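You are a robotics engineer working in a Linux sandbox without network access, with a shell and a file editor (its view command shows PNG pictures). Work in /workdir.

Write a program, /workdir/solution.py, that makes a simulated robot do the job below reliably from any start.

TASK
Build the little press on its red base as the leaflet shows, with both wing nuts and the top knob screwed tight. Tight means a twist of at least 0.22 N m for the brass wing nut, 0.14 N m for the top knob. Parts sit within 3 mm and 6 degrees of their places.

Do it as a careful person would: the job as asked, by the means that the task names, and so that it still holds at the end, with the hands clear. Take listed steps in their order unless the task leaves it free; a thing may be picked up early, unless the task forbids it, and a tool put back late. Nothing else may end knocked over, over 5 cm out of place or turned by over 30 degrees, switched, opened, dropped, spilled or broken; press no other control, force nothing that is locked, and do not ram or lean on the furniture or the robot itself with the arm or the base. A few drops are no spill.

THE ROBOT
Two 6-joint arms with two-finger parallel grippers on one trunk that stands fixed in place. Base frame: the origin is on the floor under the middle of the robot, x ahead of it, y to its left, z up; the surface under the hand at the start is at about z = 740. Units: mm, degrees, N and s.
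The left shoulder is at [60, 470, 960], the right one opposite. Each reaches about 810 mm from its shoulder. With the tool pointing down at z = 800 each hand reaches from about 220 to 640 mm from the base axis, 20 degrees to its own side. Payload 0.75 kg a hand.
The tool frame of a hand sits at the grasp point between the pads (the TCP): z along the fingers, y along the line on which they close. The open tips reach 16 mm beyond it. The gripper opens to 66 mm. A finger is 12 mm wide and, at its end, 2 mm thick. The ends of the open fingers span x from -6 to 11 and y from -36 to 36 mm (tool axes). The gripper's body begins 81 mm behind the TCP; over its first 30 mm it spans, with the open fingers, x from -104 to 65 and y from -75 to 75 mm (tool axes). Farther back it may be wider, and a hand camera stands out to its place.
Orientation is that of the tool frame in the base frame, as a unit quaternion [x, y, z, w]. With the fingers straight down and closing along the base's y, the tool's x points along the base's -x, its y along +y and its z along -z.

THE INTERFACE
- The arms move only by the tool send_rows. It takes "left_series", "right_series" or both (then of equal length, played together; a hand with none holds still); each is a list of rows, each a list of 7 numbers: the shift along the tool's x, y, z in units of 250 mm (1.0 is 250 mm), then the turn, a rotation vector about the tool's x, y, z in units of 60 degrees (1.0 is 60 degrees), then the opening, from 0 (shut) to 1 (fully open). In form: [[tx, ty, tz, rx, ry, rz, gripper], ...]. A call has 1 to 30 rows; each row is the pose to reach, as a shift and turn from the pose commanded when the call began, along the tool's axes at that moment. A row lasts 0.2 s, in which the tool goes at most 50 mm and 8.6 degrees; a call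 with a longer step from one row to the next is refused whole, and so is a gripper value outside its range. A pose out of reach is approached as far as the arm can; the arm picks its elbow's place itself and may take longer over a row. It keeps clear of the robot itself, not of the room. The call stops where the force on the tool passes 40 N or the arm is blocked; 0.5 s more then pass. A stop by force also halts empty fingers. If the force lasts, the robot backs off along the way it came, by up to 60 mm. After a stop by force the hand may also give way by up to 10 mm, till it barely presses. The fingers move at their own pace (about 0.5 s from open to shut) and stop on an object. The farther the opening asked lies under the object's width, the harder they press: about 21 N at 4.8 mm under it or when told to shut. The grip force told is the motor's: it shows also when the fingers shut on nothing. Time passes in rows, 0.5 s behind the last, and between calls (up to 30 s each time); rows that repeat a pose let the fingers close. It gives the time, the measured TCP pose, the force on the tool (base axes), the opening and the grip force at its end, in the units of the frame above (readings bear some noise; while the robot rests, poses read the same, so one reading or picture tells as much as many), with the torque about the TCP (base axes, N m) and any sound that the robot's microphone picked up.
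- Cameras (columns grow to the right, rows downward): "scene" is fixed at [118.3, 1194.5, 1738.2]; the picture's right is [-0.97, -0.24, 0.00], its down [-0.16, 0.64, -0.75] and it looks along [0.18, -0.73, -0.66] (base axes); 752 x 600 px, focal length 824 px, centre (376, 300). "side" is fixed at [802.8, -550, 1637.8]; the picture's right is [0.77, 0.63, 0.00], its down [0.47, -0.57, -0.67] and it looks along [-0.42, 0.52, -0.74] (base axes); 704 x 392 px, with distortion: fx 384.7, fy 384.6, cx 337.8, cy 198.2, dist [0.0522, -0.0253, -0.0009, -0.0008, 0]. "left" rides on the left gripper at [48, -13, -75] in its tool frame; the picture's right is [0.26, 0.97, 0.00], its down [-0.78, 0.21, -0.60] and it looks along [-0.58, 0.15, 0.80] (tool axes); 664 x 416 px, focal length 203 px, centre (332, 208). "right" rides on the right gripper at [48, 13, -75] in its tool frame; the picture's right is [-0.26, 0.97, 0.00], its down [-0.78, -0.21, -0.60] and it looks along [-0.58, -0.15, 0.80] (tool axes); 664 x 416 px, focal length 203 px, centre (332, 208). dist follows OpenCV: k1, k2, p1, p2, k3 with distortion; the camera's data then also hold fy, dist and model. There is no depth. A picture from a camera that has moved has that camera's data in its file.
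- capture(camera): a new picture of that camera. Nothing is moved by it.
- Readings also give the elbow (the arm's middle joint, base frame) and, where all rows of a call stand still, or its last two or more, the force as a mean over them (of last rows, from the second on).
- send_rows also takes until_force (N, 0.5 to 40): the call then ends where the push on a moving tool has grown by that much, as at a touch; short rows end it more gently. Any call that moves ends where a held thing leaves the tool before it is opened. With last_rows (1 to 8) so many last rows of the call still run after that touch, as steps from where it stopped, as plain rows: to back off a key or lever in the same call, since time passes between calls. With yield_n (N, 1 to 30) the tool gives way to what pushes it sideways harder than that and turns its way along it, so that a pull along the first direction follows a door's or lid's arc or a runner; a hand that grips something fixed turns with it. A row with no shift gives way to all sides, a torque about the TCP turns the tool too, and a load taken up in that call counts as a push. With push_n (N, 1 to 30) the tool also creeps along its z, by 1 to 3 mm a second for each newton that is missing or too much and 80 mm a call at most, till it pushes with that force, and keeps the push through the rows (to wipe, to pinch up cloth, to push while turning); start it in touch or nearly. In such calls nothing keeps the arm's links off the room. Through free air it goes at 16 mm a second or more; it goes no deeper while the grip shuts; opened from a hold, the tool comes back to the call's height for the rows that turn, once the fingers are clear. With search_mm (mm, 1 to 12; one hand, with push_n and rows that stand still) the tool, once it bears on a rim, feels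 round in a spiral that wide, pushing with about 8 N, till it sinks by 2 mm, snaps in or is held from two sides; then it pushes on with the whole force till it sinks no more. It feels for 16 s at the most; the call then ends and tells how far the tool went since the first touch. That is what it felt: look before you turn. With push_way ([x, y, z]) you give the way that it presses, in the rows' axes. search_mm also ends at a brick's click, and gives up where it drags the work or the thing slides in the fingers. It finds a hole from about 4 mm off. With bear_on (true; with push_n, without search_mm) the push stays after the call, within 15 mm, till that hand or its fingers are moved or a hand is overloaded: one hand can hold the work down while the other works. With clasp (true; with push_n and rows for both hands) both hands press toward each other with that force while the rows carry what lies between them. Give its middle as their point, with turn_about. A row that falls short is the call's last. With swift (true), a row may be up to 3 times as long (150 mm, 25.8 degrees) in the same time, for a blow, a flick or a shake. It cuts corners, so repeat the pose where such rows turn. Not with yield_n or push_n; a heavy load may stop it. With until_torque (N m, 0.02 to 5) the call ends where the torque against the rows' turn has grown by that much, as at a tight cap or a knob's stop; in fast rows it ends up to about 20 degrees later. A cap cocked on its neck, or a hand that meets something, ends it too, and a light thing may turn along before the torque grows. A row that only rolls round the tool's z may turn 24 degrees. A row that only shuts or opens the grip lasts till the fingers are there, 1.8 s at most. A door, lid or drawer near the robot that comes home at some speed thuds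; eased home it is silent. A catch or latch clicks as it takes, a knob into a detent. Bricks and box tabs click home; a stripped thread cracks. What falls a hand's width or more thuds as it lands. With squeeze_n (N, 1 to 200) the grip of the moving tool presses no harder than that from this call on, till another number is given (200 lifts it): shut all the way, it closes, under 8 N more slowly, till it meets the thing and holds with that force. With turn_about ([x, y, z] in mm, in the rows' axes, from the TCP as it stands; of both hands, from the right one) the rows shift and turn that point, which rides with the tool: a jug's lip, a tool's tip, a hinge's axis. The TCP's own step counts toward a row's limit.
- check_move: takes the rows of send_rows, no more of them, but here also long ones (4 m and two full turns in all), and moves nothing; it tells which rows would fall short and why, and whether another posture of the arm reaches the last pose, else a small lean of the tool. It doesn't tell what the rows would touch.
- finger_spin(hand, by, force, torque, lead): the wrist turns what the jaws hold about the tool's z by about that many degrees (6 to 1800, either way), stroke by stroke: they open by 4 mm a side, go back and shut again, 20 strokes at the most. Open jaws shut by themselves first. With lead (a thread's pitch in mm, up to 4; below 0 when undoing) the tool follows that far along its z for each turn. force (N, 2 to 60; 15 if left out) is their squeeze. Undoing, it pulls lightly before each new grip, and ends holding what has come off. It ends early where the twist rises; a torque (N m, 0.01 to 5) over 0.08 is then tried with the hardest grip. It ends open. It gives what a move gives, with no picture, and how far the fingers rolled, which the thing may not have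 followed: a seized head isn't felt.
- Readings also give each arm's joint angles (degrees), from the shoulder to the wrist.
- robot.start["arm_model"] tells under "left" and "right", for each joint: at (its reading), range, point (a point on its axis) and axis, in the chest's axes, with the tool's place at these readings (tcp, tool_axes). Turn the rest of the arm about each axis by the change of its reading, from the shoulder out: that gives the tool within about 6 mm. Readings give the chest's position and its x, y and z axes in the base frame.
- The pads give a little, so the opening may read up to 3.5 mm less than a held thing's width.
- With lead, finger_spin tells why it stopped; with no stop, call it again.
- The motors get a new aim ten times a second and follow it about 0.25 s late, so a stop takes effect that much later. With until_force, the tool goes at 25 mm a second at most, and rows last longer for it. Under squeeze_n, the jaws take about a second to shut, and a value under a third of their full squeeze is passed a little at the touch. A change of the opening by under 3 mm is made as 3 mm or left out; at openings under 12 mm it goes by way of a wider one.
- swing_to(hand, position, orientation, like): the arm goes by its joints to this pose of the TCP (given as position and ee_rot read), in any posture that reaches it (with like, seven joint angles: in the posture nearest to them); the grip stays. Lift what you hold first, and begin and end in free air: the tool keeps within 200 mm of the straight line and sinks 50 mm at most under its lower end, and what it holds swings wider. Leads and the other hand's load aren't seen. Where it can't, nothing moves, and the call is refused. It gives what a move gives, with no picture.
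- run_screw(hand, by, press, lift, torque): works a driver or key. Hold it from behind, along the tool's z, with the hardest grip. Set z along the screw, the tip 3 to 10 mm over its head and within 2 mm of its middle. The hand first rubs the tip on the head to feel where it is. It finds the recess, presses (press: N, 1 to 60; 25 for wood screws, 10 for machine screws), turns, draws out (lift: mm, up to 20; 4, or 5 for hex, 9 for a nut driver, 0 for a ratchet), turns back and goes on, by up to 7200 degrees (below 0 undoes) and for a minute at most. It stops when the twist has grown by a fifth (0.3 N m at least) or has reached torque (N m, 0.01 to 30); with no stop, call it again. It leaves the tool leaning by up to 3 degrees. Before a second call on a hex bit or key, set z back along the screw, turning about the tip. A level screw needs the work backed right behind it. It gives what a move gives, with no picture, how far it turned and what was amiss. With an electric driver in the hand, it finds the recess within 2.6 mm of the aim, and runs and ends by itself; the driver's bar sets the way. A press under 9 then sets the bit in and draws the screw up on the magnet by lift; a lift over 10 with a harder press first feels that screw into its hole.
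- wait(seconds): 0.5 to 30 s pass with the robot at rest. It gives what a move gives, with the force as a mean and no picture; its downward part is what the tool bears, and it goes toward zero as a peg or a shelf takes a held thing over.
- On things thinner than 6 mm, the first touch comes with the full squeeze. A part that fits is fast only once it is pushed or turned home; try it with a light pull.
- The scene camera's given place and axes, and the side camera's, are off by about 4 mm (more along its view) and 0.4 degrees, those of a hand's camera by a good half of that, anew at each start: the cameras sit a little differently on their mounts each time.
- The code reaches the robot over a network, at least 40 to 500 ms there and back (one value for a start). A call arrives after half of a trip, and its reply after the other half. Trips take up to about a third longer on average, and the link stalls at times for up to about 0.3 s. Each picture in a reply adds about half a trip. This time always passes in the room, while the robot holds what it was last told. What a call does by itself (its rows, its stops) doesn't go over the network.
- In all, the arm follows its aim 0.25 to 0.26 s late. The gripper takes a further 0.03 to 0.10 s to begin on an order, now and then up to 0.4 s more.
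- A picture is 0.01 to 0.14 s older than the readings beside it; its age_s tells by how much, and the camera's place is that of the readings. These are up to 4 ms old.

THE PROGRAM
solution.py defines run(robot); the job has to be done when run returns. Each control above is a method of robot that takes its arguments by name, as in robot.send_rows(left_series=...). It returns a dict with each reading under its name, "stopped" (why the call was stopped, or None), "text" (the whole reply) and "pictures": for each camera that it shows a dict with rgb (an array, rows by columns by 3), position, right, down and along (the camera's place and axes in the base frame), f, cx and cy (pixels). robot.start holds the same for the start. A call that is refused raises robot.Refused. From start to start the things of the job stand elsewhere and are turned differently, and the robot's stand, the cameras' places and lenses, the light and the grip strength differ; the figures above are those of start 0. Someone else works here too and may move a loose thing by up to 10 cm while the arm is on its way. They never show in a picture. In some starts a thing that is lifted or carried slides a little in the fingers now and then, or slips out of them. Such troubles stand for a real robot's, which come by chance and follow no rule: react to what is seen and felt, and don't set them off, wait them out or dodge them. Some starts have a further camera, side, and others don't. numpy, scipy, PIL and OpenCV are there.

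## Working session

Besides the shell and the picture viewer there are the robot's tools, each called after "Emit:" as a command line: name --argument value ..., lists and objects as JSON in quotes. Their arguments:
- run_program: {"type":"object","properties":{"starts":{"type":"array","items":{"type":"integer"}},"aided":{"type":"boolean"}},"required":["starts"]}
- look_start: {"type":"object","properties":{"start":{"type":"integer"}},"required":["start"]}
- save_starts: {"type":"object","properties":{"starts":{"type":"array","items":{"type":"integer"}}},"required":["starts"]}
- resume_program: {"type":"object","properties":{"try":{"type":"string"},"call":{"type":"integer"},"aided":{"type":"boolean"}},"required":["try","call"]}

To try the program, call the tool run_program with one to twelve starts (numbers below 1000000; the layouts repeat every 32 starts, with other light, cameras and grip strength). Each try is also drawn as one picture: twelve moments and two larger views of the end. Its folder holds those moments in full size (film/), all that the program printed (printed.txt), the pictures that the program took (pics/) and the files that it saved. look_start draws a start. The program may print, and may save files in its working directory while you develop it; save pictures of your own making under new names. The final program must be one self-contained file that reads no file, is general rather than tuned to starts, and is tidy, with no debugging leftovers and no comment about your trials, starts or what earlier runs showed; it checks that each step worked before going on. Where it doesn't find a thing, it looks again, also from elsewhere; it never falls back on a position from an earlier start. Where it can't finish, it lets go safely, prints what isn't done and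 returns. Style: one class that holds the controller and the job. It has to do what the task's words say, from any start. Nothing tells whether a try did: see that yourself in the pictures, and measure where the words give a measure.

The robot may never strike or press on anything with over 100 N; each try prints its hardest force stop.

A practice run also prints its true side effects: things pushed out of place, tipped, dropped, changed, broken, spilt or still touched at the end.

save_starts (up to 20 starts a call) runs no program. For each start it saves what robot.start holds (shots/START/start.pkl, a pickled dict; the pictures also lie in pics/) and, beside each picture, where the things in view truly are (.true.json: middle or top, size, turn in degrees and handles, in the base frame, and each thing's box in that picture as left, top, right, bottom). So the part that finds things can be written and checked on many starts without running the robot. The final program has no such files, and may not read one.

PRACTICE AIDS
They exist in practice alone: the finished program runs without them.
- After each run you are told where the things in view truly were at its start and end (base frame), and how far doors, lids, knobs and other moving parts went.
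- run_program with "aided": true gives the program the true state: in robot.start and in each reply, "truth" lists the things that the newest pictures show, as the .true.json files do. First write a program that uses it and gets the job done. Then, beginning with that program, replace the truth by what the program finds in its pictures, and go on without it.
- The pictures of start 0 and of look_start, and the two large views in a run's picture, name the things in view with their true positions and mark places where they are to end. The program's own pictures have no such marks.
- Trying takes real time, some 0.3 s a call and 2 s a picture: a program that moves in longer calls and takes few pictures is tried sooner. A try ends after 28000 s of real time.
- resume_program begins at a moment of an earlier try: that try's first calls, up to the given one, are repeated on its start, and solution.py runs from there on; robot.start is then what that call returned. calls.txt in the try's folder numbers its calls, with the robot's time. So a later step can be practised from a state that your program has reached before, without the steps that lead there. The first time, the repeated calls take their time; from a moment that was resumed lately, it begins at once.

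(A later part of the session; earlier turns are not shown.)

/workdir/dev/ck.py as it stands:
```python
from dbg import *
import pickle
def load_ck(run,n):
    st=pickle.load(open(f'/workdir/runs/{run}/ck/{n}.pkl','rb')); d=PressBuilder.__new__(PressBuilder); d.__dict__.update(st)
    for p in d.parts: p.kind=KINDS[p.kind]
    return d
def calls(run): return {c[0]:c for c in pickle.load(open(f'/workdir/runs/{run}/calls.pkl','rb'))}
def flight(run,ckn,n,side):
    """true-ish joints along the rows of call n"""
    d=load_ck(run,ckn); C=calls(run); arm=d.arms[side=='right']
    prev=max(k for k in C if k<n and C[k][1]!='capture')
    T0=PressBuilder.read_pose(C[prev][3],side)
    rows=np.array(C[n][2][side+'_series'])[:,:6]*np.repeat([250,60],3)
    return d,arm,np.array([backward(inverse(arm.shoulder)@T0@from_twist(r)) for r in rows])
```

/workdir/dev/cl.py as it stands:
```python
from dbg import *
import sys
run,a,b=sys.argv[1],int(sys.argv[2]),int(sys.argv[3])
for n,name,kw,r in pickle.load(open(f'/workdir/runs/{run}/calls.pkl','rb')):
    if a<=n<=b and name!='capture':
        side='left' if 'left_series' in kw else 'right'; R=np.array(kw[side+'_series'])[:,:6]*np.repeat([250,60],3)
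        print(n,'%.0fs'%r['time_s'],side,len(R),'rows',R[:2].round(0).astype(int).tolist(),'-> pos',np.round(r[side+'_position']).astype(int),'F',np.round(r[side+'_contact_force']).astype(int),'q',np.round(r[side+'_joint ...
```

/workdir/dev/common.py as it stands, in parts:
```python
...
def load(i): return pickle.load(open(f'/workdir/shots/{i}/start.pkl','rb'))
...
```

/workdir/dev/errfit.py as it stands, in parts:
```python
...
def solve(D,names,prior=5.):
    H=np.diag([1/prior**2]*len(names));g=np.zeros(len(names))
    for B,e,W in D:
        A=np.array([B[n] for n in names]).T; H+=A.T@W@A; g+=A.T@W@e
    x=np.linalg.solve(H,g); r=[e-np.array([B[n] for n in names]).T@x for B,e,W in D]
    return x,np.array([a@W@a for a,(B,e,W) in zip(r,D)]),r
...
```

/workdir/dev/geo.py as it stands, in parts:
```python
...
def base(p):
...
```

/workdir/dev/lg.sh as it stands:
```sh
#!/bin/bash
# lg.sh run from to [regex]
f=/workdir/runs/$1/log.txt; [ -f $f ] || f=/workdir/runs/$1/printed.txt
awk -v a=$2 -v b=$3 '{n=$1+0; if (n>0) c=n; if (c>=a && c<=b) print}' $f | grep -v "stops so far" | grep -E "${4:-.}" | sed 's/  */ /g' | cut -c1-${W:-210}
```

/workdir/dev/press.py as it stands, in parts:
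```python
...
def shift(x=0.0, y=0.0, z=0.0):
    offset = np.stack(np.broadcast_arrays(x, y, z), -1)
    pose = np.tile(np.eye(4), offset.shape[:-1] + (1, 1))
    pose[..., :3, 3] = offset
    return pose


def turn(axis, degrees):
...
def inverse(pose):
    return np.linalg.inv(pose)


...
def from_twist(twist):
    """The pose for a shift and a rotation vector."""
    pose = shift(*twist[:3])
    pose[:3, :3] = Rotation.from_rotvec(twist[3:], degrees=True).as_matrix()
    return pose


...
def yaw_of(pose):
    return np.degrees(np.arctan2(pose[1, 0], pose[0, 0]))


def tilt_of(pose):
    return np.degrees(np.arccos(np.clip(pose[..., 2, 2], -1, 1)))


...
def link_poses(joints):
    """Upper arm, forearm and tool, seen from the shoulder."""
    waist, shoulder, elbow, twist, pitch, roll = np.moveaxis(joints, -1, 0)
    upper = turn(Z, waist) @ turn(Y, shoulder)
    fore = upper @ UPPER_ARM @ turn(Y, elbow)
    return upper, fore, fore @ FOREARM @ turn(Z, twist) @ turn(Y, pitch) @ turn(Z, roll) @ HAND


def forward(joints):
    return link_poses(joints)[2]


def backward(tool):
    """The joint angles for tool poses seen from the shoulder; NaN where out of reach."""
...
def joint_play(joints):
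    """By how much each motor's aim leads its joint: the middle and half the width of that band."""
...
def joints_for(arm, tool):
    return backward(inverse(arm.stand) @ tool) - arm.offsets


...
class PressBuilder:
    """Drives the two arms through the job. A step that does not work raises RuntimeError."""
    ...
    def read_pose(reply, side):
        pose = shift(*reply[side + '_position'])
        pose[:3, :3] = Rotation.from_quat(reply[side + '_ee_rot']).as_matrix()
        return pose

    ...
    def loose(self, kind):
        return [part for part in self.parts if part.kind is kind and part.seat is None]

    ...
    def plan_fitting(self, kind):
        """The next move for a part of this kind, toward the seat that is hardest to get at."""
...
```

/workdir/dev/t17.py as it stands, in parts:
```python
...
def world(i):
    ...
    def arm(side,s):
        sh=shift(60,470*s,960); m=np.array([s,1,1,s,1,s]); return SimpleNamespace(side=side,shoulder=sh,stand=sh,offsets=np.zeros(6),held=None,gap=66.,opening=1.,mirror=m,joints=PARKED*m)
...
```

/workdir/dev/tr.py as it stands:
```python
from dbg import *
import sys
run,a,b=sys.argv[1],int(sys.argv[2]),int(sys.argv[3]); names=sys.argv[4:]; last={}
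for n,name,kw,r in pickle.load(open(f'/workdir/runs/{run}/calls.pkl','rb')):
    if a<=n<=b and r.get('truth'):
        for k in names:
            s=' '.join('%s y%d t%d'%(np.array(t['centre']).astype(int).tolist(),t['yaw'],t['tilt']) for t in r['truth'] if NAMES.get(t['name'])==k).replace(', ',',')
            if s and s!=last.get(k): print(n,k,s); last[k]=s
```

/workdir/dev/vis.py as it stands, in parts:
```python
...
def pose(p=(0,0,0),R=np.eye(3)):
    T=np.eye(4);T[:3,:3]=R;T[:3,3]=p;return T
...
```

```bash
cd /workdir/dev; W=230 ./lg.sh 024_start16 309 345; python cl.py 024_start16 317 334 | cut -c1-170; python tr.py 024_start16 309 345 beam knob | cut -c1-150
```

```text
309 525s base error [-0.4 0.1 -0.3 0.1 0. 0. ]
309 525s seat hoop True q0.79 w131 [-0.4 0.2 -0.4 -0.2 -0.1 1.3] true [510 50 820] y125 t0 z[812 828]
309 525s ADVANCE beam
309 525s > pick_up beam right cost 20.9 seat None lean 52 52 w15 [768.6 -273.7 739.9 y-7 t0] -> [465.3 -263.7 740.0 y90 t0] cpu 1
312 536s fit beam q0.56 w339 [768.5 -273.3 740.1 y-7 t1] moved [-0.1 0.4 0.2 -0.8 -0.1 0.6] true [ 774 -270 797] y-7 t0 z[740 855]
312 536s lies [768.5 -273.3 740.1 y-7 t1]
314 538s fit beam q0.57 w281 [768.9 -273.1 740.1 y-7 t1] moved [ 0.4 0.3 0. 0.1 0. -0.1] true [ 774 -270 797] y-7 t0 z[740 855]
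319 544s settle S(-0.5 -0.2 7.1) (-0.9 0.2 2.6|4) (0.4 0.7 2.8|4) (0.8 1.2 3.3|4) (0.6 0.7 1.1|4) [ 0.2 0.7 -0.1] elbow 48
320 546s gap 0 -> 16.4 force 22.3
321 547s STOPPED stopped in row 2 (right hand): the force on the tool passed its limit at 40 N (the readings are from after the
323 550s fit beam q0.60 w195 [765.2 -272.8 746.1 y-7 t2] moved [-0.7 0.5 0.3 0.3 0.5 -0.1] true [ 770 -270 804] y-7 t1 z[744 863]
323 550s in hand [ 1.2 0. -0.2 -0.3 1.2 0.4]
323 550s < pick_up True
323 550s > relay 
324 551s STOPPED stopped in row 2 (right hand): the force on the tool passed its limit at 40 N (the readings are from after the
325 553s STOPPED stopped in row 6 (right hand): the force on the tool passed its limit at 40 N (the readings are from after the
325 553s !! relay the arm was stopped on its way
325 553s > withdraw 
326 555s STOPPED stopped in row 6 (right hand): the force on the tool passed its limit at 40 N (the readings are from after the
327 557s STOPPED stopped in row 7 (right hand): the force on the tool passed its limit at 40 N (the readings are from after the
327 557s > put_aside 
328 559s STOPPED stopped in row 6 (right hand): the force on the tool passed its limit at 40 N (the readings are from after the
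329 561s STOPPED stopped in row 10 (right hand): the force on the tool passed its limit at 40 N (the readings are from after th
330 564s STOPPED stopped in row 9 (right hand): the force on the tool passed its limit at 40 N (the readings are from after the
331 566s STOPPED stopped in row 10 (right hand): the force on the tool passed its limit at 40 N (the readings are from after th
332 568s STOPPED stopped in row 6 (right hand): the force on the tool passed its limit at 40 N (the readings are from after the
335 578s fit beam q0.59 w195 [674.1 -361.5 779.6 y-60 t3] moved [-0.1 0.4 0.1 0.3 -0.1 -0. ] true [ 675 -359 837] y-60 t3 z[777 897]
335 578s in hand [ 1.2 0.1 -0.4 -0.4 0.9 0.7]
344 586s lower (1.7 -0.6 10.5|1) (2.6 0.6 10.0|2) (2.0 1.2 8.7|-0) (1.1 1.3 7.6|2) (-1.2 0.5 3.1|1) (-1.7 -0.1 0.7|3) (-0.3 -0.6 0.4|6) (0.9 -0.4 0.2|7) [ 0.1 -0.2 0.1]
317 542s right 1 rows [[1, 0, 1, 0, 0, 0]] -> pos [ 768 -275  840] F [-13  -1   4] q [ 13  61   0  48  22  19 -24] 
318 543s right 1 rows [[2, 0, 1, 0, 0, 0]] -> pos [ 769 -275  840] F [-5 -2  4] q [ 13  61   0  48  23  19 -25] 
319 544s right 1 rows [[2, -1, 0, 0, 0, 0]] -> pos [ 768 -276  838] F [5 0 4] q [ 13  61   0  48  22  19 -25] 
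320 546s right 3 rows [[0, 0, 0, 0, 0, 0], [0, 0, 0, 0, 0, 0]] -> pos [ 769 -276  838] F [-6  0  4] q [ 13  61   0  48  23  19 -25] 
321 547s right 2 rows [[-20, 0, -12, 0, -1, 0], [-41, 1, -24, 0, -3, 0]] -> pos [ 766 -276  839] F [2 1 0] q [ 13  60   0  48  22  20 -24] s are from after the stop); the
322 550s right 9 rows [[-2, 0, -1, 0, 0, 0], [-7, 0, -4, 0, -1, 0]] -> pos [ 767 -276  844] F [ 22   5 -20] q [ 13  60   0  48  21  21 -23] 
324 551s right 30 rows [[-6, 1, -6, 0, 0, 0], [-18, 2, -20, 0, 0, 0]] -> pos [ 766 -276  842] F [-3 -1 -2] q [ 13  60   0  48  21  21 -24] s are from after the stop); the
325 553s right 30 rows [[-2, 0, -2, 0, 0, 0], [-7, 0, -6, 0, 0, 0]] -> pos [ 759 -277  841] F [-3  0  1] q [ 13  59   0  49  20  22 -23] s are from after the stop); the c
326 555s right 6 rows [[-6, 0, -4, 0, 0, 0], [-18, 0, -11, 0, -1, 0]] -> pos [ 758 -278  842] F [6 0 0] q [ 13  59   0  48  18  25 -20] s are from after the stop); the co
327 557s right 14 rows [[-2, 0, -2, 0, 0, 0], [-7, 0, -5, 0, -1, 0]] -> pos [ 757 -277  841] F [-4  0 -1] q [ 13  59   0  49  18  24 -20] s are from after the stop); the 
328 559s right 20 rows [[-7, 0, -4, 0, 0, 0], [-21, 1, -14, 0, -1, 0]] -> pos [ 752 -278  849] F [3 1 1] q [ 13  59   0  46  15  32 -17] s are from after the stop); the c
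329 561s right 30 rows [[-2, 0, -2, 0, 0, 0], [-7, 0, -5, 0, 0, 0]] -> pos [ 750 -278  851] F [ 9  2 -1] q [ 13  59   0  45  14  34 -16] gs are from after the stop); the 
330 564s right 30 rows [[-7, 1, -5, 0, 0, 0], [-19, 2, -15, 0, -1, 0]] -> pos [ 750 -277  905] F [ 6  2 -1] q [ 13  58   0  34  11  47 -12] s are from after the stop); th
331 566s right 30 rows [[-2, 0, -2, 0, 0, 0], [-6, 0, -6, 0, -1, 0]] -> pos [ 749 -277  918] F [9 2 0] q [ 13  58   0  31  11  50 -11] gs are from after the stop); the co
332 568s right 19 rows [[2, -1, 0, 1, 0, 1], [6, -3, 1, 2, 1, 2]] -> pos [ 733 -289  867] F [-17  -4  -5] q [14 58  0 38  3 49  1] s are from after the stop); the command
333 575s right 30 rows [[1, -1, 0, 0, 0, 0], [2, -2, 0, 1, 0, 1]] -> pos [ 675 -358  885] F [20  8 -9] q [ 21  42   0  74 -58  43  87] 
334 578s right 11 rows [[-2, -2, -5, 0, -2, 2], [-3, -3, -9, 0, -3, 3]] -> pos [ 667 -358  873] F [-4 -2  1] q [ 22  42   0  79 -69  42 102] 
310 beam [774,-270,797] y-7 t0
310 knob [530,-342,751] y32 t0
320 beam [772,-270,798] y-7 t0
321 beam [770,-271,798] y-7 t1
322 beam [770,-270,803] y-7 t1
323 beam [770,-270,804] y-7 t1
324 beam [769,-271,801] y-7 t1
325 beam [761,-273,800] y-7 t3
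326 beam [759,-274,802] y-7 t5
327 beam [757,-273,801] y-7 t5
328 beam [750,-274,808] y-7 t9
329 beam [747,-275,810] y-7 t10
330 beam [746,-275,865] y-7 t13
331 beam [744,-275,877] y-7 t13
332 beam [725,-289,828] y-16 t20
333 beam [679,-360,849] y-58 t3
334 beam [675,-359,837] y-60 t3
336 beam [672,-361,811] y-60 t1
337 beam [671,-361,807] y-61 t1
338 beam [671,-360,807] y-60 t1
339 beam [671,-359,806] y-60 t0
340 beam [671,-359,805] y-60 t0
341 beam [669,-360,800] y-60 t0
342 beam [668,-361,798] y-61 t0
343 beam [669,-361,798] y-61 t0
344 beam [670,-360,798] y-61 t0
345 beam [672,-359,800] y-60 t0
```

```bash
cd /workdir/dev; sed -n 1,135p src/10_head.py
```

```text
"""Builds the little press on its red base.

Each arm is calibrated against the base with its hand camera. Every part is found
by its colours, measured by fitting a model of it to the edges in a picture, carried
(by way of the table where one grip cannot do it) and guided home by sight.
Lengths are in mm and angles in degrees; a pose is a 4 x 4 matrix.
"""
from contextlib import suppress
from functools import cache
from itertools import islice, pairwise
from types import SimpleNamespace

import cv2
import numpy as np
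from scipy.optimize import least_squares
from scipy.spatial import ConvexHull, cKDTree
from scipy.spatial.transform import Rotation

X, Y, Z = range(3)
TABLE_Z = 740.0


# ------------------------------------------------------------------ poses

def shift(x=0.0, y=0.0, z=0.0):
    offset = np.stack(np.broadcast_arrays(x, y, z), -1)
    pose = np.tile(np.eye(4), offset.shape[:-1] + (1, 1))
    pose[..., :3, 3] = offset
    return pose


def turn(axis, degrees):
    angle = np.radians(degrees)
    i, j = (axis + 1) % 3, (axis + 2) % 3
    pose = np.tile(np.eye(4), np.shape(angle) + (1, 1))
    pose[..., i, i] = pose[..., j, j] = np.cos(angle)
    pose[..., j, i] = np.sin(angle)
    pose[..., i, j] = -np.sin(angle)
    return pose


def inverse(pose):
    return np.linalg.inv(pose)


def apply(pose, points):
    return np.asarray(points, float) @ np.swapaxes(pose[..., :3, :3], -1, -2) + (
        pose[:3, 3] if pose.ndim == 2 else pose[..., None, :3, 3])


def from_twist(twist):
    """The pose for a shift and a rotation vector."""
    pose = shift(*twist[:3])
    pose[:3, :3] = Rotation.from_rotvec(twist[3:], degrees=True).as_matrix()
    return pose


def to_twist(pose):
    spin = Rotation.from_matrix(pose[..., :3, :3]).as_rotvec(degrees=True)
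    return np.concatenate([pose[..., :3, 3], spin], -1)


def from_axes(position, axes):
    pose = shift(*position)
    pose[:3, :3] = Rotation.from_matrix(np.transpose(axes)).as_matrix()
    return pose


def carry_over(pose):
    """The matrix that takes twists from the frame at pose into the frame it is given in."""
    axes = pose[:3, :3]
    lever = np.radians(np.cross(pose[:3, 3], axes.T).T)
    return np.block([[axes, lever], [np.zeros((3, 3)), axes]])


def spread(*sigmas):
    return np.diag(np.square(np.array(sigmas, float)))


def yaw_of(pose):
    return np.degrees(np.arctan2(pose[1, 0], pose[0, 0]))


def tilt_of(pose):
    return np.degrees(np.arccos(np.clip(pose[..., 2, 2], -1, 1)))


def wrap(degrees, period=360):
    return (degrees + period / 2) % period - period / 2


def ramp(value, low, high):
    return np.clip((value - low) / (high - low), 0, 1)


# ------------------------------------------------------------------ the arms

DOWN = turn(Y, 180)
UPPER_ARM = shift(60, 0, 300)
FOREARM = shift(z=300)
HAND = shift(z=200)
FULL_GAP = 66.0
FINGERTIP = np.array([3.6, 0.0, 16.0])
CAMERA = np.array([48.0, 0.0, -75.0])
JOINT_LOW = np.array([-120, -95, 31, -120, 14, -170])
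JOINT_HIGH = np.array([120, 64.5, 165, 120, 121, 170])


def link_poses(joints):
    """Upper arm, forearm and tool, seen from the shoulder."""
    waist, shoulder, elbow, twist, pitch, roll = np.moveaxis(joints, -1, 0)
    upper = turn(Z, waist) @ turn(Y, shoulder)
    fore = upper @ UPPER_ARM @ turn(Y, elbow)
    return upper, fore, fore @ FOREARM @ turn(Z, twist) @ turn(Y, pitch) @ turn(Z, roll) @ HAND


def forward(joints):
    return link_poses(joints)[2]


def backward(tool):
    """The joint angles for tool poses seen from the shoulder; NaN where out of reach."""
    x, y, z = np.moveaxis((tool @ inverse(HAND))[..., :3, 3], -1, 0)
    upper, fore = np.linalg.norm(UPPER_ARM[:3, 3]), FOREARM[2, 3]
    span = np.sqrt(x * x + y * y + z * z)
    line = np.degrees(np.arctan2(np.hypot(x, y), z))
    with np.errstate(invalid='ignore'):
        above = np.degrees(np.arccos((upper ** 2 + span ** 2 - fore ** 2) / (2 * upper * span)))
        below = np.degrees(np.arccos((fore ** 2 + span ** 2 - upper ** 2) / (2 * fore * span)))
    waist = np.degrees(np.arctan2(y, x))
    shoulder = line - above - np.degrees(np.arctan2(UPPER_ARM[0, 3], UPPER_ARM[2, 3]))
    wrist = turn(Y, -line - below) @ turn(Z, -waist) @ tool
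    twist = np.degrees(np.arctan2(wrist[..., 1, 2], wrist[..., 0, 2]))
    roll = np.degrees(np.arctan2(wrist[..., 2, 1], -wrist[..., 2, 0]))
    return np.stack([waist, shoulder, line + below - shoulder, twist, tilt_of(wrist), roll], -1)
```

```bash
cd /workdir/dev; cat > t52.py <<'E'
from ck import *
import glob
def jac(q):
    upper,fore,tool=link_poses(q); wrist=fore@FOREARM@turn(Z,q[3])
    hinges=[(np.zeros(3),np.array([0,0,1.])),(np.zeros(3),upper[:3,1]),(fore[:3,3],upper[:3,1]),(wrist[:3,3],fore[:3,2]),(wrist[:3,3],wrist[:3,1]),(wrist[:3,3],tool[:3,2])]
    return np.array([np.r_[np.cross(a,tool[:3,3]-p)/1000,a] for p,a in hinges])   # tau = jac @ [F,T]
def loads(q):
    m,h=joint_play(q); return -m[1:5]/np.array([.12,.11,.9,.3])
if __name__=='__main__':
  D=[]
  for f in sorted(glob.glob('/workdir/runs/024_start*/calls.pkl')):
    prev={}
    for n,name,kw,r in pickle.load(open(f,'rb')):
        if name=='capture': continue
        side='left' if 'left_series' in kw else 'right'; sh=shift(60,470 if side=='left' else -470,960)
        q=backward(inverse(sh)@PressBuilder.read_pose(r,side))
        if np.isnan(q).any(): continue
        tau=jac(q)@np.r_[r[side+'_contact_force'],r[side+'_ft_torque']]
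        if side in prev and r[side+'_position'][2]>930 and len(kw[side+'_series'])>8 and not r['stopped'] and r[side+'_grasp_force']<1: D.append(np.r_[q,tau,loads(q),q-prev[side]])
        prev[side]=q
  D=np.array(D); print(len(D)); np.set_printoptions(precision=2,suppress=True,linewidth=160)
  for j in range(6):
    print(j,np.percentile(D[:,6+j],[1,10,50,90,99]))
    if 1<=j<=4:
        L=np.abs(D[:,12+j-1]); 
        for lo,hi in pairwise(np.percentile(L,[0,25,50,75,100])):
            m=(L>=lo)&(L<=hi); print('    load %.1f-%.1f'%(lo,hi),np.percentile(D[m,6+j],[2,50,98]))
E
python t52.py
```

```text
966
0 [-1.1  -0.39  0.02  0.39  1.37]
1 [-2.14 -0.75  0.3   2.17  3.11]
    load 2.0-5.9 [-0.43 -0.14  1.17]
    load 5.9-6.3 [-0.03  0.74  3.06]
    load 6.3-8.3 [-1.31  0.69  2.95]
    load 8.3-11.6 [-2.21  0.01  2.91]
2 [-5.47 -3.57 -1.06  3.84  5.12]
    load 4.0-4.4 [-3.87  3.3   4.32]
    load 4.4-4.5 [-4.68 -2.84  3.45]
    load 4.5-4.8 [-5.32 -2.93  5.25]
    load 4.8-5.0 [-2.94  1.96  4.28]
3 [-0.34 -0.17 -0.    0.18  0.35]
    load 0.0-0.0 [-0.29  0.    0.27]
    load 0.0-0.0 [-0.26 -0.    0.3 ]
    load 0.0-0.0 [-0.29  0.    0.27]
    load 0.0-0.5 [-0.34 -0.    0.35]
4 [-5.11 -2.33 -0.53  2.13  4.27]
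    load 0.0-0.0 [-4.57 -1.84  2.98]
    load 0.0-0.3 [-5.7   1.87  4.38]
    load 0.3-0.4 [-2.67 -1.51  3.24]
    load 0.4-0.6 [-2.34  0.44  2.57]
5 [-0.12 -0.07 -0.    0.06  0.11]
```

```bash
cd /workdir/dev; cat > t53.py <<'E'
from t52 import *
def gather(pattern):
  D=[]
  for f in sorted(glob.glob(pattern)):
    run=f.split('/')[3]
    for n,name,kw,r in pickle.load(open(f,'rb')):
        if name=='capture' or r['stopped']: continue
        side='left' if 'left_series' in kw else 'right'; sh=shift(60,470 if side=='left' else -470,960)
        rows=np.array(kw[side+'_series'])[:,:6]*np.repeat([250,60],3)
        if len(rows)<8 or len(rows)==30 or r[side+'_position'][2]<850 or np.abs(rows[-1,:3]).max()<30: continue
        T=inverse(sh)@PressBuilder.read_pose(r,side); q=backward(T)
        P=forward(q+joint_play(q)[0])@inverse(from_twist(rows[-1]))
        Q=backward(np.array([P@from_twist(x) for x in rows]))
        if np.isnan(Q).any(): continue
        s=np.zeros(6); half=joint_play(q)[1]
        for a,b in pairwise(Q): s=np.clip(s+(b-a)/half,-1,1)
        D.append((run,n,q,s,np.array(r[side+'_contact_force']),np.array(r[side+'_ft_torque']),r[side+'_grasp_force']))
  return D
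if __name__=='__main__':
  D=gather('/workdir/runs/024_start*/calls.pkl'); print(len(D)); np.set_printoptions(precision=2,suppress=True,linewidth=160)
  for label,A in (('full',lambda q:np.linalg.inv(jac(q))[:3]),('pos',lambda q:np.linalg.pinv(jac(q)[:,:3])),('three',lambda q:np.c_[np.linalg.inv(jac(q)[:3,:3]),np.zeros((3,3))])):
    M=[];y=[]
    for run,n,q,s,F,T,g in D:
        a=A(q)*s; L=np.abs(loads(q)); M.append(np.c_[a,a[:,1:5]*L,A(q)[:,1:5]*loads(q)]); y.append(F)
    M=np.vstack(M);y=np.hstack(y); c=np.linalg.lstsq(M,y,rcond=None)[0]; print(label,c,'rms',y.std().round(2),(y-M@c).std().round(2))
E
python t53.py
```

```text
1065
full [-0.16 -2.13 -4.05 -0.14  0.23  0.06  0.04  0.73  1.96 -0.82  0.1   0.08  1.09  0.23] rms 6.81 3.33
pos [ -0.19  -0.39 -10.72   0.01  -0.12   0.    -0.15   1.46   1.85  -3.76   0.06   0.26   7.31  -1.56] rms 6.81 3.23
three [-0.14  0.38 -9.2  -0.   -0.    0.   -0.2   1.6   0.    0.    0.09  0.11  0.    0.  ] rms 6.81 3.59
```

```bash
cd /workdir/dev; cat > t54.py <<'E'
from t52 import *
for f in sorted(glob.glob('/workdir/runs/024_start*/calls.pkl')):
    run=f.split('/')[3]; big=[]
    for n,name,kw,r in pickle.load(open(f,'rb')):
        if name=='capture': continue
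        side='left' if 'left_series' in kw else 'right'; sh=shift(60,470 if side=='left' else -470,960)
        q=backward(inverse(sh)@PressBuilder.read_pose(r,side)); F=np.array(r[side+'_contact_force'])
        if r['stopped'] and '40 N' in r['stopped'] and run!='024_start16': print(run,n,side,q.round(),r['stopped'][11:18],len(kw[side+'_series']),r[side+'_grasp_force'])
        big.append((side=='left',q[2],np.linalg.norm(F)))
    big=np.array(big)
    print(run,'F98 by elbow',[[ int(np.percentile(big[m,2],95)) if (m:=(big[:,0]==s)&(big[:,1]>lo)&(big[:,1]<=hi)).sum()>4 else 0 for lo,hi in pairwise((20,32,40,50,65,90))] for s in (1,0)])
E
python t54.py; python cl.py 024_start16 310 316 | cut -c1-170
```

```text
024_start0 F98 by elbow [[0, 0, 24, 16, 13], [0, 34, 24, 25, 19]]
024_start12 F98 by elbow [[25, 0, 19, 17, 14], [0, 0, 0, 0, 15]]
024_start14 F98 by elbow [[22, 26, 25, 22, 19], [0, 25, 26, 0, 16]]
024_start15 346 right [ 43.  27.  81.  -1.  71. -49.] row 3 ( 3 32.6
024_start15 F98 by elbow [[0, 27, 0, 26, 18], [0, 0, 22, 20, 16]]
024_start16 F98 by elbow [[0, 19, 25, 22, 16], [0, 0, 23, 0, 18]]
024_start17 893 right [ 53.  60.  22.  12.  86. -38.] row 21  21 28.7
024_start17 894 right [ 52.  58.  23.  13.  86. -37.] row 18  22 27.5
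024_start17 895 right [ 52.  59.  21.  13.  90. -37.] row 5 ( 30 28.1
024_start17 F98 by elbow [[0, 0, 17, 21, 15], [38, 38, 32, 24, 17]]
024_start18 F98 by elbow [[0, 25, 23, 23, 18], [31, 31, 26, 20, 16]]
024_start2 F98 by elbow [[0, 24, 23, 22, 14], [0, 26, 21, 22, 17]]
024_start3 F98 by elbow [[0, 23, 22, 23, 16], [0, 31, 30, 23, 20]]
024_start7 F98 by elbow [[30, 27, 26, 20, 16], [0, 27, 27, 23, 17]]
310 532s left 19 rows [[3, 12, -8, 0, 0, -1], [9, 35, -24, -1, 1, -3]] -> pos [ 249  569 1078] F [8 3 5] q [-28 -27   0 113   0  95   0] 
311 536s right 17 rows [[-12, 7, 1, -1, -1, -2], [-36, 21, 5, -3, -4, -6]] -> pos [ 700 -308  899] F [-8 -1  4] q [ 12  39   0  79  41  12 -44] 
313 538s right 5 rows [[1, 2, 23, -1, 0, 0], [2, 3, 36, -1, 0, 0]] -> pos [ 749 -284  852] F [-18  -3   5] q [ 13  54   0  58  27  16 -30] 
315 541s right 6 rows [[-1, 0, 2, 0, 0, 0], [-2, 0, 6, 0, 0, 0]] -> pos [ 768 -276  844] F [-16  -2   4] q [ 13  60   0  48  22  20 -24] 
316 542s right 1 rows [[3, 0, 3, 0, 0, 0]] -> pos [ 767 -276  840] F [-17  -2   4] q [ 13  61   0  48  22  20 -24] 
```

```bash
cd /workdir/dev; cat > t55.py <<'E'
from t53 import *
from scipy.optimize import nnls
D=gather('/workdir/runs/024_start*/calls.pkl'); np.set_printoptions(precision=2,suppress=True,linewidth=160)
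for damp in (0,.02,.04,.06):
  def A(q):
    J=jac(q)[:,:3]; return np.linalg.solve(J.T@J+damp**2*np.eye(3),J.T)
  M=[];y=[]
  for run,n,q,s,F,T,g in D:
    a=-A(q)*s; L=np.abs(loads(q)); M.append(np.c_[a,a[:,1:5]*L]); y.append(F)
  M=np.vstack(M);y=np.hstack(y); c=nnls(M,y)[0]; print(damp,c,(y-M@c).std().round(2))
damp=0
def smin(q): return np.linalg.svd(jac(q)[:,:3])[1][-1]*1000
for q in ([13,60,48,22,20,0],[13,58,34,11,47,0],[53,60,22,12,86,0],[50,50,33,0,83,0],[50,50,45,0,83,0],[50,50,60,0,83,0],[50,50,60,0,20,0],[50,50,80,0,20,0],[50,50,90,0,90,0]): print(q,smin(np.array(q,float)).round(), np.abs(np.linalg.pinv(jac(np.array(q,float))[:,:3])).sum(0).round(1))
S=[]
for f in sorted(glob.glob('/workdir/runs/02[34]_start*/calls.pkl')):
    for n,name,kw,r in pickle.load(open(f,'rb')):
        if name=='capture': continue
        side='left' if 'left_series' in kw else 'right'; sh=shift(60,470 if side=='left' else -470,960)
        q=backward(inverse(sh)@PressBuilder.read_pose(r,side))
        if not np.isnan(q).any(): S.append((smin(q),np.linalg.norm(r[side+'_contact_force']),bool(r['stopped'] and '40 N' in r['stopped']),q[2]))
S=np.array(S)
for lo,hi in pairwise((0,50,60,70,80,90,100,120,150,200,300)):
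    m=(S[:,0]>lo)&(S[:,0]<=hi)
    if m.sum(): print(lo,hi,m.sum(),np.percentile(S[m,1],[50,90,99]).round(),'stops',S[m,2].sum())
for lo,hi in pairwise((0,25,30,35,40,45,50,60,70,90)):
    m=(S[:,3]>lo)&(S[:,3]<=hi)
    if m.sum(): print('elbow',lo,hi,m.sum(),np.percentile(S[m,1],[50,90,99]).round(),'stops',S[m,2].sum())
E
python t55.py
```

```text
0 [0.19 0.8  4.17 0.   0.   0.   0.09 0.   5.85 3.76] 3.45
0.02 [0.19 0.81 4.19 0.   0.   0.   0.09 0.   5.87 3.79] 3.45
0.04 [0.19 0.84 4.25 0.   0.   0.   0.09 0.   5.91 3.85] 3.45
0.06 [0.2  0.9  4.35 0.   0.   0.   0.09 0.   5.98 3.96] 3.45
[13, 60, 48, 22, 20, 0] 141.0 [1.5 6.2 6.2 0.4 5.2 0. ]
[13, 58, 34, 11, 47, 0] 167.0 [1.5 4.6 3.7 0.3 6.  0. ]
[53, 60, 22, 12, 86, 0] 213.0 [2.1 3.2 3.  0.7 6.2 0. ]
[50, 50, 33, 0, 83, 0] 227.0 [2.1 3.5 3.3 0.7 5.4 0. ]
[50, 50, 45, 0, 83, 0] 245.0 [2.2 3.4 3.2 0.8 5.1 0. ]
[50, 50, 60, 0, 83, 0] 266.0 [2.4 3.1 3.3 0.9 4.6 0. ]
[50, 50, 60, 0, 20, 0] 172.0 [2.  6.  5.8 0.2 4.5 0. ]
[50, 50, 80, 0, 20, 0] 211.0 [2.3 5.2 5.2 0.3 3.6 0. ]
[50, 50, 90, 0, 90, 0] 293.0 [3.2 2.9 3.7 2.1 3.7 0. ]
120 150 57 [15. 23. 28.] stops 3.0
150 200 470 [11. 24. 28.] stops 10.0
200 300 12894 [ 9. 21. 32.] stops 11.0
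elbow 0 25 20 [18. 25. 27.] stops 3.0
elbow 25 30 79 [17. 26. 31.] stops 2.0
elbow 30 35 1249 [14. 25. 37.] stops 6.0
elbow 35 40 753 [13. 29. 38.] stops 1.0
elbow 40 45 1663 [12. 26. 34.] stops 1.0
elbow 45 50 1725 [11. 24. 31.] stops 9.0
elbow 50 60 1572 [10. 22. 26.] stops 1.0
elbow 60 70 1066 [ 7. 17. 22.] stops 0.0
elbow 70 90 2196 [ 7. 15. 19.] stops 1.0
```

```bash
cd /workdir/dev; cat > t56.py <<'E'
from t17 import *
for i in map(int,sys.argv[1:]):
    d=world(i)
    for name in ('plate','stave','hoop'):
        for k,p in enumerate(d.loose(KINDS[name])): p.pose=d.base@KINDS[name].seats[k]; p.seat=k; p.done=True
    out=[]
    for _ in range(3):
        if not d.loose(KINDS['beam']): break
        p=d.plan_fitting(KINDS['beam']); a,b=joints_for(p.arm,p.part.pose@p.grasp),joints_for(p.arm,p.target@p.grasp)
        out.append('%s at %s y%d w%d cost %.1f lean %d e%d p%d -> e%d p%d'%(p.arm.side[0],p.part.pose[:2,3].round(),yaw_of(p.part.pose),p.width,p.cost,180-tilt_of(p.part.pose@p.grasp),a[2],a[4],b[2],b[4]))
        p.part.pose=p.rest; p.part.seat=p.seat
    print(i,d.base[:2,3].round(),' | '.join(out),flush=True)
E
(python t56.py 0 1 2 3 4 5 6 7 8 9 > /tmp/a.txt &  python t56.py 10 11 12 13 14 15 16 17 18 19 > /tmp/b.txt; wait); cat /tmp/a.txt /tmp/b.txt; grep -h "> pick_up beam" ../runs/02[234]_start*/log.txt | cut -c1-130 | sed 's/  */ /g' | awk '$11>30' | head
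```

```text
0 [403.  59.] r at [ 602. -274.] y-86 w32 cost 2.1 lean 21 e55 p69 -> e47 p66
1 [406. -46.] r at [ 614. -388.] y-91 w32 cost 0.3 lean 0 e54 p73 -> e54 p81
2 [457.  -4.] r at [ 706. -339.] y37 w32 cost 2.4 lean 31 e53 p44 -> e63 p54
3 [454. -52.] r at [ 619. -276.] y-92 w32 cost 0.8 lean 10 e43 p75 -> e54 p73
4 [457.  47.] r at [ 663. -313.] y-111 w32 cost 2.8 lean 31 e52 p60 -> e45 p60
5 [457. -49.] r at [ 602. -120.] y62 w32 cost 1.7 lean 21 e42 p60 -> e65 p61
6 [445.  44.] r at [ 548. -264.] y-83 w32 cost 2.7 lean 31 e76 p62 -> e52 p57
7 [457.  -1.] r at [ 599. -331.] y14 w32 cost 1.1 lean 21 e84 p36 -> e49 p67
8 [397. -43.] r at [ 582. -408.] y53 w32 cost 0.1 lean 0 e69 p66 -> e55 p80
9 [406. -46.] r at [ 540. -205.] y-167 w32 cost 0.1 lean 0 e59 p71 -> e54 p81
10 [409. -67.] r at [ 505. -506.] y-118 w32 cost 0.2 lean 0 e95 p53 -> e60 p77
11 [ 403. -145.] r at [ 530. -434.] y59 w32 cost 0.2 lean 0 e87 p57 -> e83 p68
12 [448. 104.] r at [ 646. -242.] y-144 w32 cost 6.3 lean 41 e83 p17 -> e42 p52
13 [400.  -1.] r at [ 513. -361.] y-138 w32 cost 0.3 lean 10 e98 p43 -> e53 p72
14 [514.   2.] r at [628. -57.] y-158 w15 cost 24.8 lean 63 e39 p55 -> e90 p84 | r at [ 494. -448.] y-149 w32 cost 4.4 lean 41 e129 p25 -> e54 p55
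15 [ 415. -151.] r at [ 628. -517.] y85 w32 cost 0.4 lean 0 e49 p75 -> e81 p68
16 [502.  50.] r at [ 774. -270.] y-7 w15 cost 20.0 lean 52 e46 p21 -> e89 p64 | r at [ 462. -160.] y-59 w32 cost 5.3 lean 41 e62 p84 -> e42 p57
17 [406.  62.] r at [ 677. -305.] y-172 w32 cost 2.3 lean 31 e68 p32 -> e58 p53
18 [451.  -1.] r at [ 538. -517.] y-10 w32 cost 1.1 lean 21 e106 p26 -> e52 p66
19 [412.  47.] l at [567.  73.] y99 w32 cost 2.6 lean 31 e50 p54 -> e85 p46
254 395s > pick_up beam right cost 1.8 seat 0 lean 20 21 w32 [603.3 -271.7 740.3 y-86 t0] -> [410.2 55.4 814.0 y-90 t0] cpu 0
277 437s > pick_up beam right cost 1.9 seat 0 lean 20 21 w32 [603.3 -271.7 740.3 y-86 t0] -> [410.2 55.4 814.0 y-90 t0] cpu 0
307 446s > pick_up beam right cost 6.6 seat 0 lean 42 41 w32 [647.8 -234.3 739.8 y36 t1] -> [454.0 105.1 814.0 y90 t0] cpu 0
356 523s > pick_up beam left cost 0.1 seat 0 lean 0 0 w32 [347.3 12.4 739.9 y83 t0] -> [454.0 105.1 814.0 y90 t0] cpu 0
490 700s > pick_up beam left cost 1.8 seat 0 lean 11 10 w32 [343.6 349.5 740.3 y144 t1] -> [454.0 105.1 814.0 y90 t0] cpu 0
619 864s > pick_up beam left cost 1.5 seat 0 lean 10 10 w32 [510.3 369.3 741.1 y0 t0] -> [454.0 105.1 814.0 y-90 t0] cpu 0
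753 1033s > pick_up beam left cost 3.3 seat 0 lean 20 21 w32 [552.8 330.0 739.3 y2 t1] -> [454.0 105.1 814.0 y-90 t0] cpu 0
287 526s > pick_up beam right cost 0.4 seat 0 lean 10 10 w32 [516.4 -380.4 739.8 y42 t0] -> [412.8 -17.9 814.0 y90 t0] cpu 0
320 572s > pick_up beam right cost 0.4 seat 0 lean 0 0 w32 [629.7 -521.4 739.8 y85 t0] -> [411.5 -154.7 814.0 y-90 t0] cpu 0
344 623s > pick_up beam right cost 0.3 seat 0 lean 0 0 w32 [572.7 -580.5 739.9 y86 t0] -> [411.5 -154.7 814.0 y-90 t0] cpu 0
```

```bash
cd /workdir/dev; for s in 0 2 3 7 15 17 18; do n=$(grep "> pick_up beam" ../runs/024_start$s/log.txt | head -1 | cut -d' ' -f1); m=$(awk -v n=$n '$1>=n && /gap 0/ {print $1; exit}' ../runs/024_start$s/log.txt); echo s$s; python cl.py 024_start$s $m $((m+6)) | sed 's/rows \[\[.*\]\] ->//' | cut -c1-120; done
```

```text
s0
307 491s right 3  pos [ 549 -321  811] F [-5 -2  5] q [ 26  46   0  69 -24  73 -66] 
308 492s right 2  pos [ 548 -321  823] F [  1   0 -11] q [ 26  46   0  68 -23  76 -67] 
310 500s right 30  pos [ 406  -15 1030] F [  1   1 -10] q [ 50  38   0  40   8  89 124] 
311 502s right 11  pos [412  46 934] F [-16 -21  -6] q [ 52  51   0  34  10  79 140] 
313 504s right 3  pos [411  43 915] F [24 30 -2] q [ 52  51   0  39  11  76 139] 
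s2
508 950s right 3  pos [ 702 -334  808] F [-6 -1  4] q [  8  56   0  54  18  45 -45] 
509 951s right 2  pos [ 700 -334  816] F [  5   0 -13] q [  8  55   0  53  17  47 -44] 
511 958s right 30  pos [454   2 935] F [13 13 -2] q [ 44  42   0  54  22  64 -58] 
512 959s right 2  pos [454   2 933] F [11 10 -1] q [ 44  42   0  54  22  64 -58] 
514 961s right 2  pos [457   0 920] F [0 1 1] q [ 44  42   0  56  22  62 -60] 
s3
459 824s right 3  pos [ 620 -276  808] F [16  5  3] q [ 16  61   0  38  10  80 -73] 
460 825s right 2  pos [ 619 -277  818] F [  5   2 -11] q [ 16  62   0  35  10  83 -72] 
462 833s right 30  pos [463 -55 938] F [-19 -19  -7] q [ 44  47   0  40   7  87 -45] 
463 834s right 1  pos [463 -55 938] F [-17 -17  -7] q [ 44  47   0  40   7  87 -45] 
465 836s right 3  pos [461 -53 922] F [8 7 2] q [ 44  47   0  43   7  85 -45] 
s7
337 559s right 3  pos [ 600 -332  812] F [-2 -1  3] q [14 38  0 84  0 36  0] 
338 560s right 2  pos [ 600 -332  823] F [ 14   4 -10] q [14 37  0 83  0 39 -1] 
340 567s right 30  pos [462   2 942] F [5 5 2] q [ 45  49   0  38  14  77 -47] 
342 570s right 2  pos [460  -1 922] F [16 14 -1] q [ 45  49   0  42  14  75 -48] 
s15
317 587s right 3  pos [ 628 -518  809] F [-18   2   3] q [-4 54  0 52 -3 73 90] 
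318 588s right 2  pos [ 626 -518  819] F [  5  -1 -12] q [-4 53  0 51 -3 76 90] 
320 596s right 30  pos [ 455 -172  935] F [16 14 -3] q [ 39  30   0  72  -4  79 -30] 
321 598s right 5  pos [ 412 -143  935] F [15 15 -3] q [ 45  26   0  77  -5  77 -47] 
323 600s right 2  pos [ 410 -143  926] F [1 2 2] q [ 45  27   0  78  -4  75 -47] 
s17
280 435s right 3  pos [ 677 -308  814] F [-14  -3   3] q [15 53  0 55  0 50  7] 
281 436s right 2  pos [ 673 -310  824] F [  4   1 -12] q [15 52  0 54  0 52  7] 
283 443s right 30  pos [405  51 944] F [22 28  0] q [ 52  48   0  40  16  75 -42] 
284 444s right 2  pos [406  51 942] F [15 18 -3] q [ 52  48   0  41  16  74 -42] 
286 446s right 2  pos [408  50 933] F [22 26 -1] q [ 51  48   0  43  16  71 -42] 
s18
303 489s right 3  pos [ 536 -510  812] F [0 0 4] q [ -3  26   0 108  -9  24   8] 
304 490s right 2  pos [ 534 -510  824] F [  4   0 -12] q [ -3  24   0 107  -9  28   8] 
306 498s right 30  pos [443 -17 968] F [-15 -16  -7] q [ 47  40   0  48   9  76 -47] 
307 500s right 6  pos [459   5 931] F [-15 -17  -6] q [ 47  49   0  39   9  76 -47] 
309 501s right 2  pos [460   5 921] F [16 17  0] q [ 47  49   0  41   9  74 -47] 
```

```bash
cd /workdir/dev; grep -h "leaflet" ../runs/024_start16/log.txt | head -3 | cut -c1-140; python - <<'E'
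from PIL import Image
import glob
a=Image.open('/workdir/shots/16/pics/'+sorted(__import__('os').listdir('/workdir/shots/16/pics'))[0]) if 0 else None
print(glob.glob('/workdir/shots/16/*'),glob.glob('/workdir/shots/16/pics/*.png'))
E
python show.py 024_start16 323 full >/dev/null 2>&1
```

```text
49 141s  stock cpu 36 12 parts; leaflet [738.3 54.0 743.0 y-4 t0]
266 472s  stock cpu 6 12 parts; leaflet [738.4 53.6 742.0 y-3 t0]
409 721s  stock cpu 12 11 parts; leaflet [738.8 54.5 742.8 y-4 t0]
['/workdir/shots/16/start.pkl', '/workdir/shots/16/pics'] ['/workdir/shots/16/pics/000_scene.png', '/workdir/shots/16/pics/000_left.png', '/workdir/shots/16/pics/000_right.png', '/workdir/shots/16/pics/000_side.png']
```

View /workdir/view/a.png

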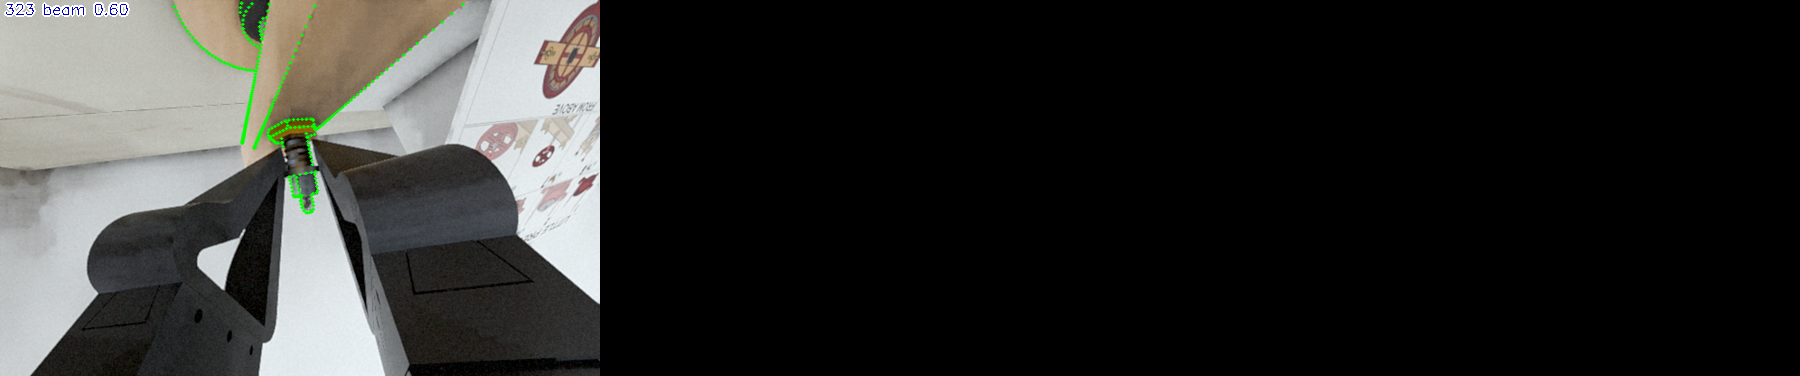

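```bash
cd /workdir/dev; W=200 ./lg.sh 024_start16 344 412 | head -20; python cl.py 024_start16 344 352 | cut -c1-170; python tr.py 024_start16 344 380 beam knob | cut -c1-150
```

```text
344 586s lower (1.7 -0.6 10.5|1) (2.6 0.6 10.0|2) (2.0 1.2 8.7|-0) (1.1 1.3 7.6|2) (-1.2 0.5 3.1|1) (-1.7 -0.1 0.7|3) (-0.3 -0.6 0.4|6) (0.9 -0.4 0.2|7) [ 0.1 -0.2 0.1]
346 589s gap 39 -> 39.5 force 0.0
349 595s > take_stock 
369 634s SURVEY 0 [351, 353, 355, 357, 360, 362, 364, 366, 368, 369]
389 681s SURVEY 1 [371, 373, 375, 377, 380, 382, 384, 386, 388, 389]
409 721s SURVEY 2 [391, 393, 395, 397, 400, 402, 404, 406, 408, 409]
409 721s stock cpu 12 11 parts; leaflet [738.8 54.5 742.8 y-4 t0]
409 721s ADVANCE beam
409 721s > withdraw 
409 721s > take_stock 
344 586s right 1 rows [[2, 0, 2, 0, 0, 0]] -> pos [ 664 -358  833] F [-14  -6   7] q [ 22  46   0  79 -70  42 104] 
345 587s right 1 rows [[-21, 5, -10, -1, -1, 1]] -> pos [ 666 -357  836] F [-3 -1 -6] q [ 22  46   0  78 -70  42 104] 
346 589s right 2 rows [[0, 0, 0, 0, 0, 0], [0, 0, 0, 0, 0, 0]] -> pos [ 666 -358  836] F [-1  1 -6] q [ 22  46   0  78 -70  42 104] 
347 590s right 4 rows [[-7, 2, -26, 0, 0, 1], [-5, 1, -47, 0, 0, 1]] -> pos [ 609 -322  890] F [ 14   8 -10] q [ 29  34   0  89 -68  47 107] 
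348 591s right 2 rows [[-1, 1, -20, 0, 0, 0], [-1, 1, -40, 0, 0, 0]] -> pos [ 582 -304  916] F [ 13   8 -10] q [ 32  29   0  92 -66  51 106] 
349 595s right 16 rows [[-8, -11, 1, 2, 0, 0], [-23, -35, 3, 5, 1, 0]] -> pos [ 246 -571 1077] F [ 8 -3  1] q [-29 -28   0 114   1  94  -1] 
350 598s left 12 rows [[-7, -9, -1, 0, 1, 2], [-20, -29, -1, 0, 2, 7]] -> pos [ 393  279 1017] F [-13   7  -6] q [ 30  15   0  79   0 100   0] 
352 604s left 22 rows [[-4, -2, 0, 0, -1, -2], [-11, -6, 0, 0, -3, -7]] -> pos [ 466   63 1066] F [ 3 -2  1] q [ 45  15   0  80   0  39 149] 
344 beam [670,-360,798] y-61 t0
344 knob [530,-342,751] y32 t0
345 beam [672,-359,800] y-60 t0
346 beam [678,-350,800] y-61 t1
347 beam [622,-314,854] y-61 t1
348 beam [596,-296,880] y-61 t2
349 beam [226,-547,1052] y-71 t54
350 beam [226,-546,1052] y-71 t54
352 beam [225,-546,1052] y-71 t54
354 beam [225,-546,1051] y-71 t54
359 beam [350,-276,1000] y-27 t69
361 beam [504,-36,1076] y138 t93
363 beam [534,-352,973] y169 t78
365 beam [544,-608,1055] y137 t79
367 beam [231,-534,1054] y-71 t54
370 beam [230,-533,1053] y-71 t54
372 beam [230,-533,1053] y-70 t54
374 beam [229,-533,1053] y-70 t54
379 beam [355,-362,1018] y46 t68
```

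```bash
cd /workdir/dev; W=240 ./lg.sh 024_start17 240 300; python tr.py 024_start17 250 330 hoop | cut -c1-150
```

```text
241 398s fit hoop q0.63 w111 [410.8 54.2 843.8 y-40 t0] moved [-0.1 -0.1 0.2 -0.1 -0.2 -0.3] true [408 49 852] y-163 t0 z[844 860]
241 398s in hand [ 2.4 -0. -0.1 1.1 -0.3 1. ]
241 398s base error [ 0.4 0.1 0.6 0. -0. 0.1]
246 402s settle (-1.8 0.1 0.7|-4) (-1.2 -0.1 0.9|-3) (0.9 0.4 1.2|1) (1.0 0.3 0.2|1) (0.6 -0.2 0.0|-2) [0.2 0.3 0. ] elbow 47
258 412s lower (0.3 -0.2 8.2|2) (0.3 -0.3 8.0|1) (0.8 0.2 7.8|2) (0.9 -0.1 3.8|1) (1.1 0.2 2.2|2) (0.8 0.2 1.2|1) (0.8 0.2 1.1|4) (1.0 0.0 -0.5|3) (1.1 0.1 -2.0|4) (1.1 0.2 -2.0|5) (1.5 0.3 -4.4|5) (0.7 0.1 -4.8|3) [-0.7 -0. -0.3]
268 420s raise (0.6 0.1 -4.8|2) (0.1 0.1 -4.6|-2) (-0.2 -0.3 -4.9|-6) (-0.4 -0.4 -4.8|-8) (-0.4 -0.3 -4.7|-8) (-0.3 -0.4 -4.7|-10) (-0.6 -0.7 -4.1|-15) (-0.4 -0.9 -4.0|-15) (0.5 -1.7 -1.7|-12) (1.7 -1.7 1.2|-12)
270 422s gap 19.2 -> 16.8 force 0.1
272 424s base error [ 0.1 0.3 0.3 -0. 0. 0.1]
272 424s seat hoop True q0.36 w102 [-0.6 -0.3 0.3 0.2 -0.1 -0.2] true [408 52 814] y-164 t15 z[785 843]
272 424s ADVANCE beam
272 424s > pick_up beam right cost 1.1 seat 0 lean 20 21 w32 [679.6 -298.6 739.7 y8 t0] -> [412.3 53.9 814.0 y90 t0] cpu 0
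274 429s fit beam q0.70 w331 [678.2 -301.4 740.0 y8 t1] moved [-1.8 -2.5 0.3 0.2 -0.1 0.2] true [ 677 -305 797] y-172 t0 z[740 855]
274 429s lies [678.2 -301.4 740.0 y8 t1]
276 431s fit beam q0.63 w263 [678.6 -301.9 740.2 y8 t0] moved [ 0.3 -0.6 0.3 -0.2 -0. -0.1] true [ 677 -305 797] y-172 t0 z[740 855]
279 434s settle S(-0.1 0.9 7.8) (1.2 0.2 4.6|4) (0.3 -0.2 1.2|2) [0.3 0.1 0. ] elbow 55
280 435s gap 0 -> 31.6 force 27.8
282 436s fit beam q0.62 w221 [673.4 -304.0 749.4 y8 t1] moved [ 0.2 -0.2 -0.7 -0.2 -0.1 -0.4] true [ 673 -307 807] y-172 t1 z[747 866]
282 436s in hand [ 0.9 0.1 1.6 -0.2 0. 0.3]
282 436s < pick_up True
282 436s > fit_in 
285 444s fit beam q0.67 w216 [409.1 52.5 863.1 y90 t1] moved [ 0.1 -0.2 0. -0.1 -0. -0. ] true [407 48 921] y-90 t1 z[862 980]
285 444s in hand [ 0.8 0. 1.6 -0.1 0. 0.3]
285 444s base error [ 0.2 0.1 -0. -0. 0. -0. ]
287 446s fit beam q0.70 w215 [411.0 52.8 853.2 y90 t0] moved [-0. -0.1 -0. -0. 0. -0. ] true [409 48 911] y-90 t0 z[853 969]
287 446s in hand [ 0.8 0. 1.6 -0. 0. 0.3]
287 446s base error [ 0.1 0.3 0.1 -0. 0. -0. ]
290 449s settle (0.5 -1.0 -0.6|-2) (0.5 -1.0 -0.4|-6) (0.4 -0.8 0.0|-5) [-0. 0.1 0.1] elbow 44
250 hoop [411,49,844] y-163 t1
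251 hoop [411,49,843] y-163 t1
252 hoop [411,49,841] y-163 t1
254 hoop [411,49,840] y-163 t1
255 hoop [411,49,838] y-163 t1
257 hoop [412,49,836] y-163 t1
258 hoop [411,49,836] y-163 t1
259 hoop [411,49,835] y-163 t1
260 hoop [411,49,836] y-163 t1
261 hoop [410,49,835] y-163 t1
262 hoop [410,49,835] y-162 t1
264 hoop [410,49,835] y-163 t1
265 hoop [410,48,836] y-163 t1
267 hoop [411,47,838] y-163 t1
268 hoop [412,47,841] y-164 t2
269 hoop [412,47,842] y-164 t2
270 hoop [408,52,814] y-164 t15
304 hoop [408,51,814] y-164 t15
307 hoop [408,52,814] y-164 t15
308 hoop [409,52,814] y-164 t15
309 hoop [409,52,814] y-164 t14
312 hoop [408,52,814] y-164 t14
325 hoop [408,51,814] y-164 t14
329 hoop [408,52,814] y-164 t14
```

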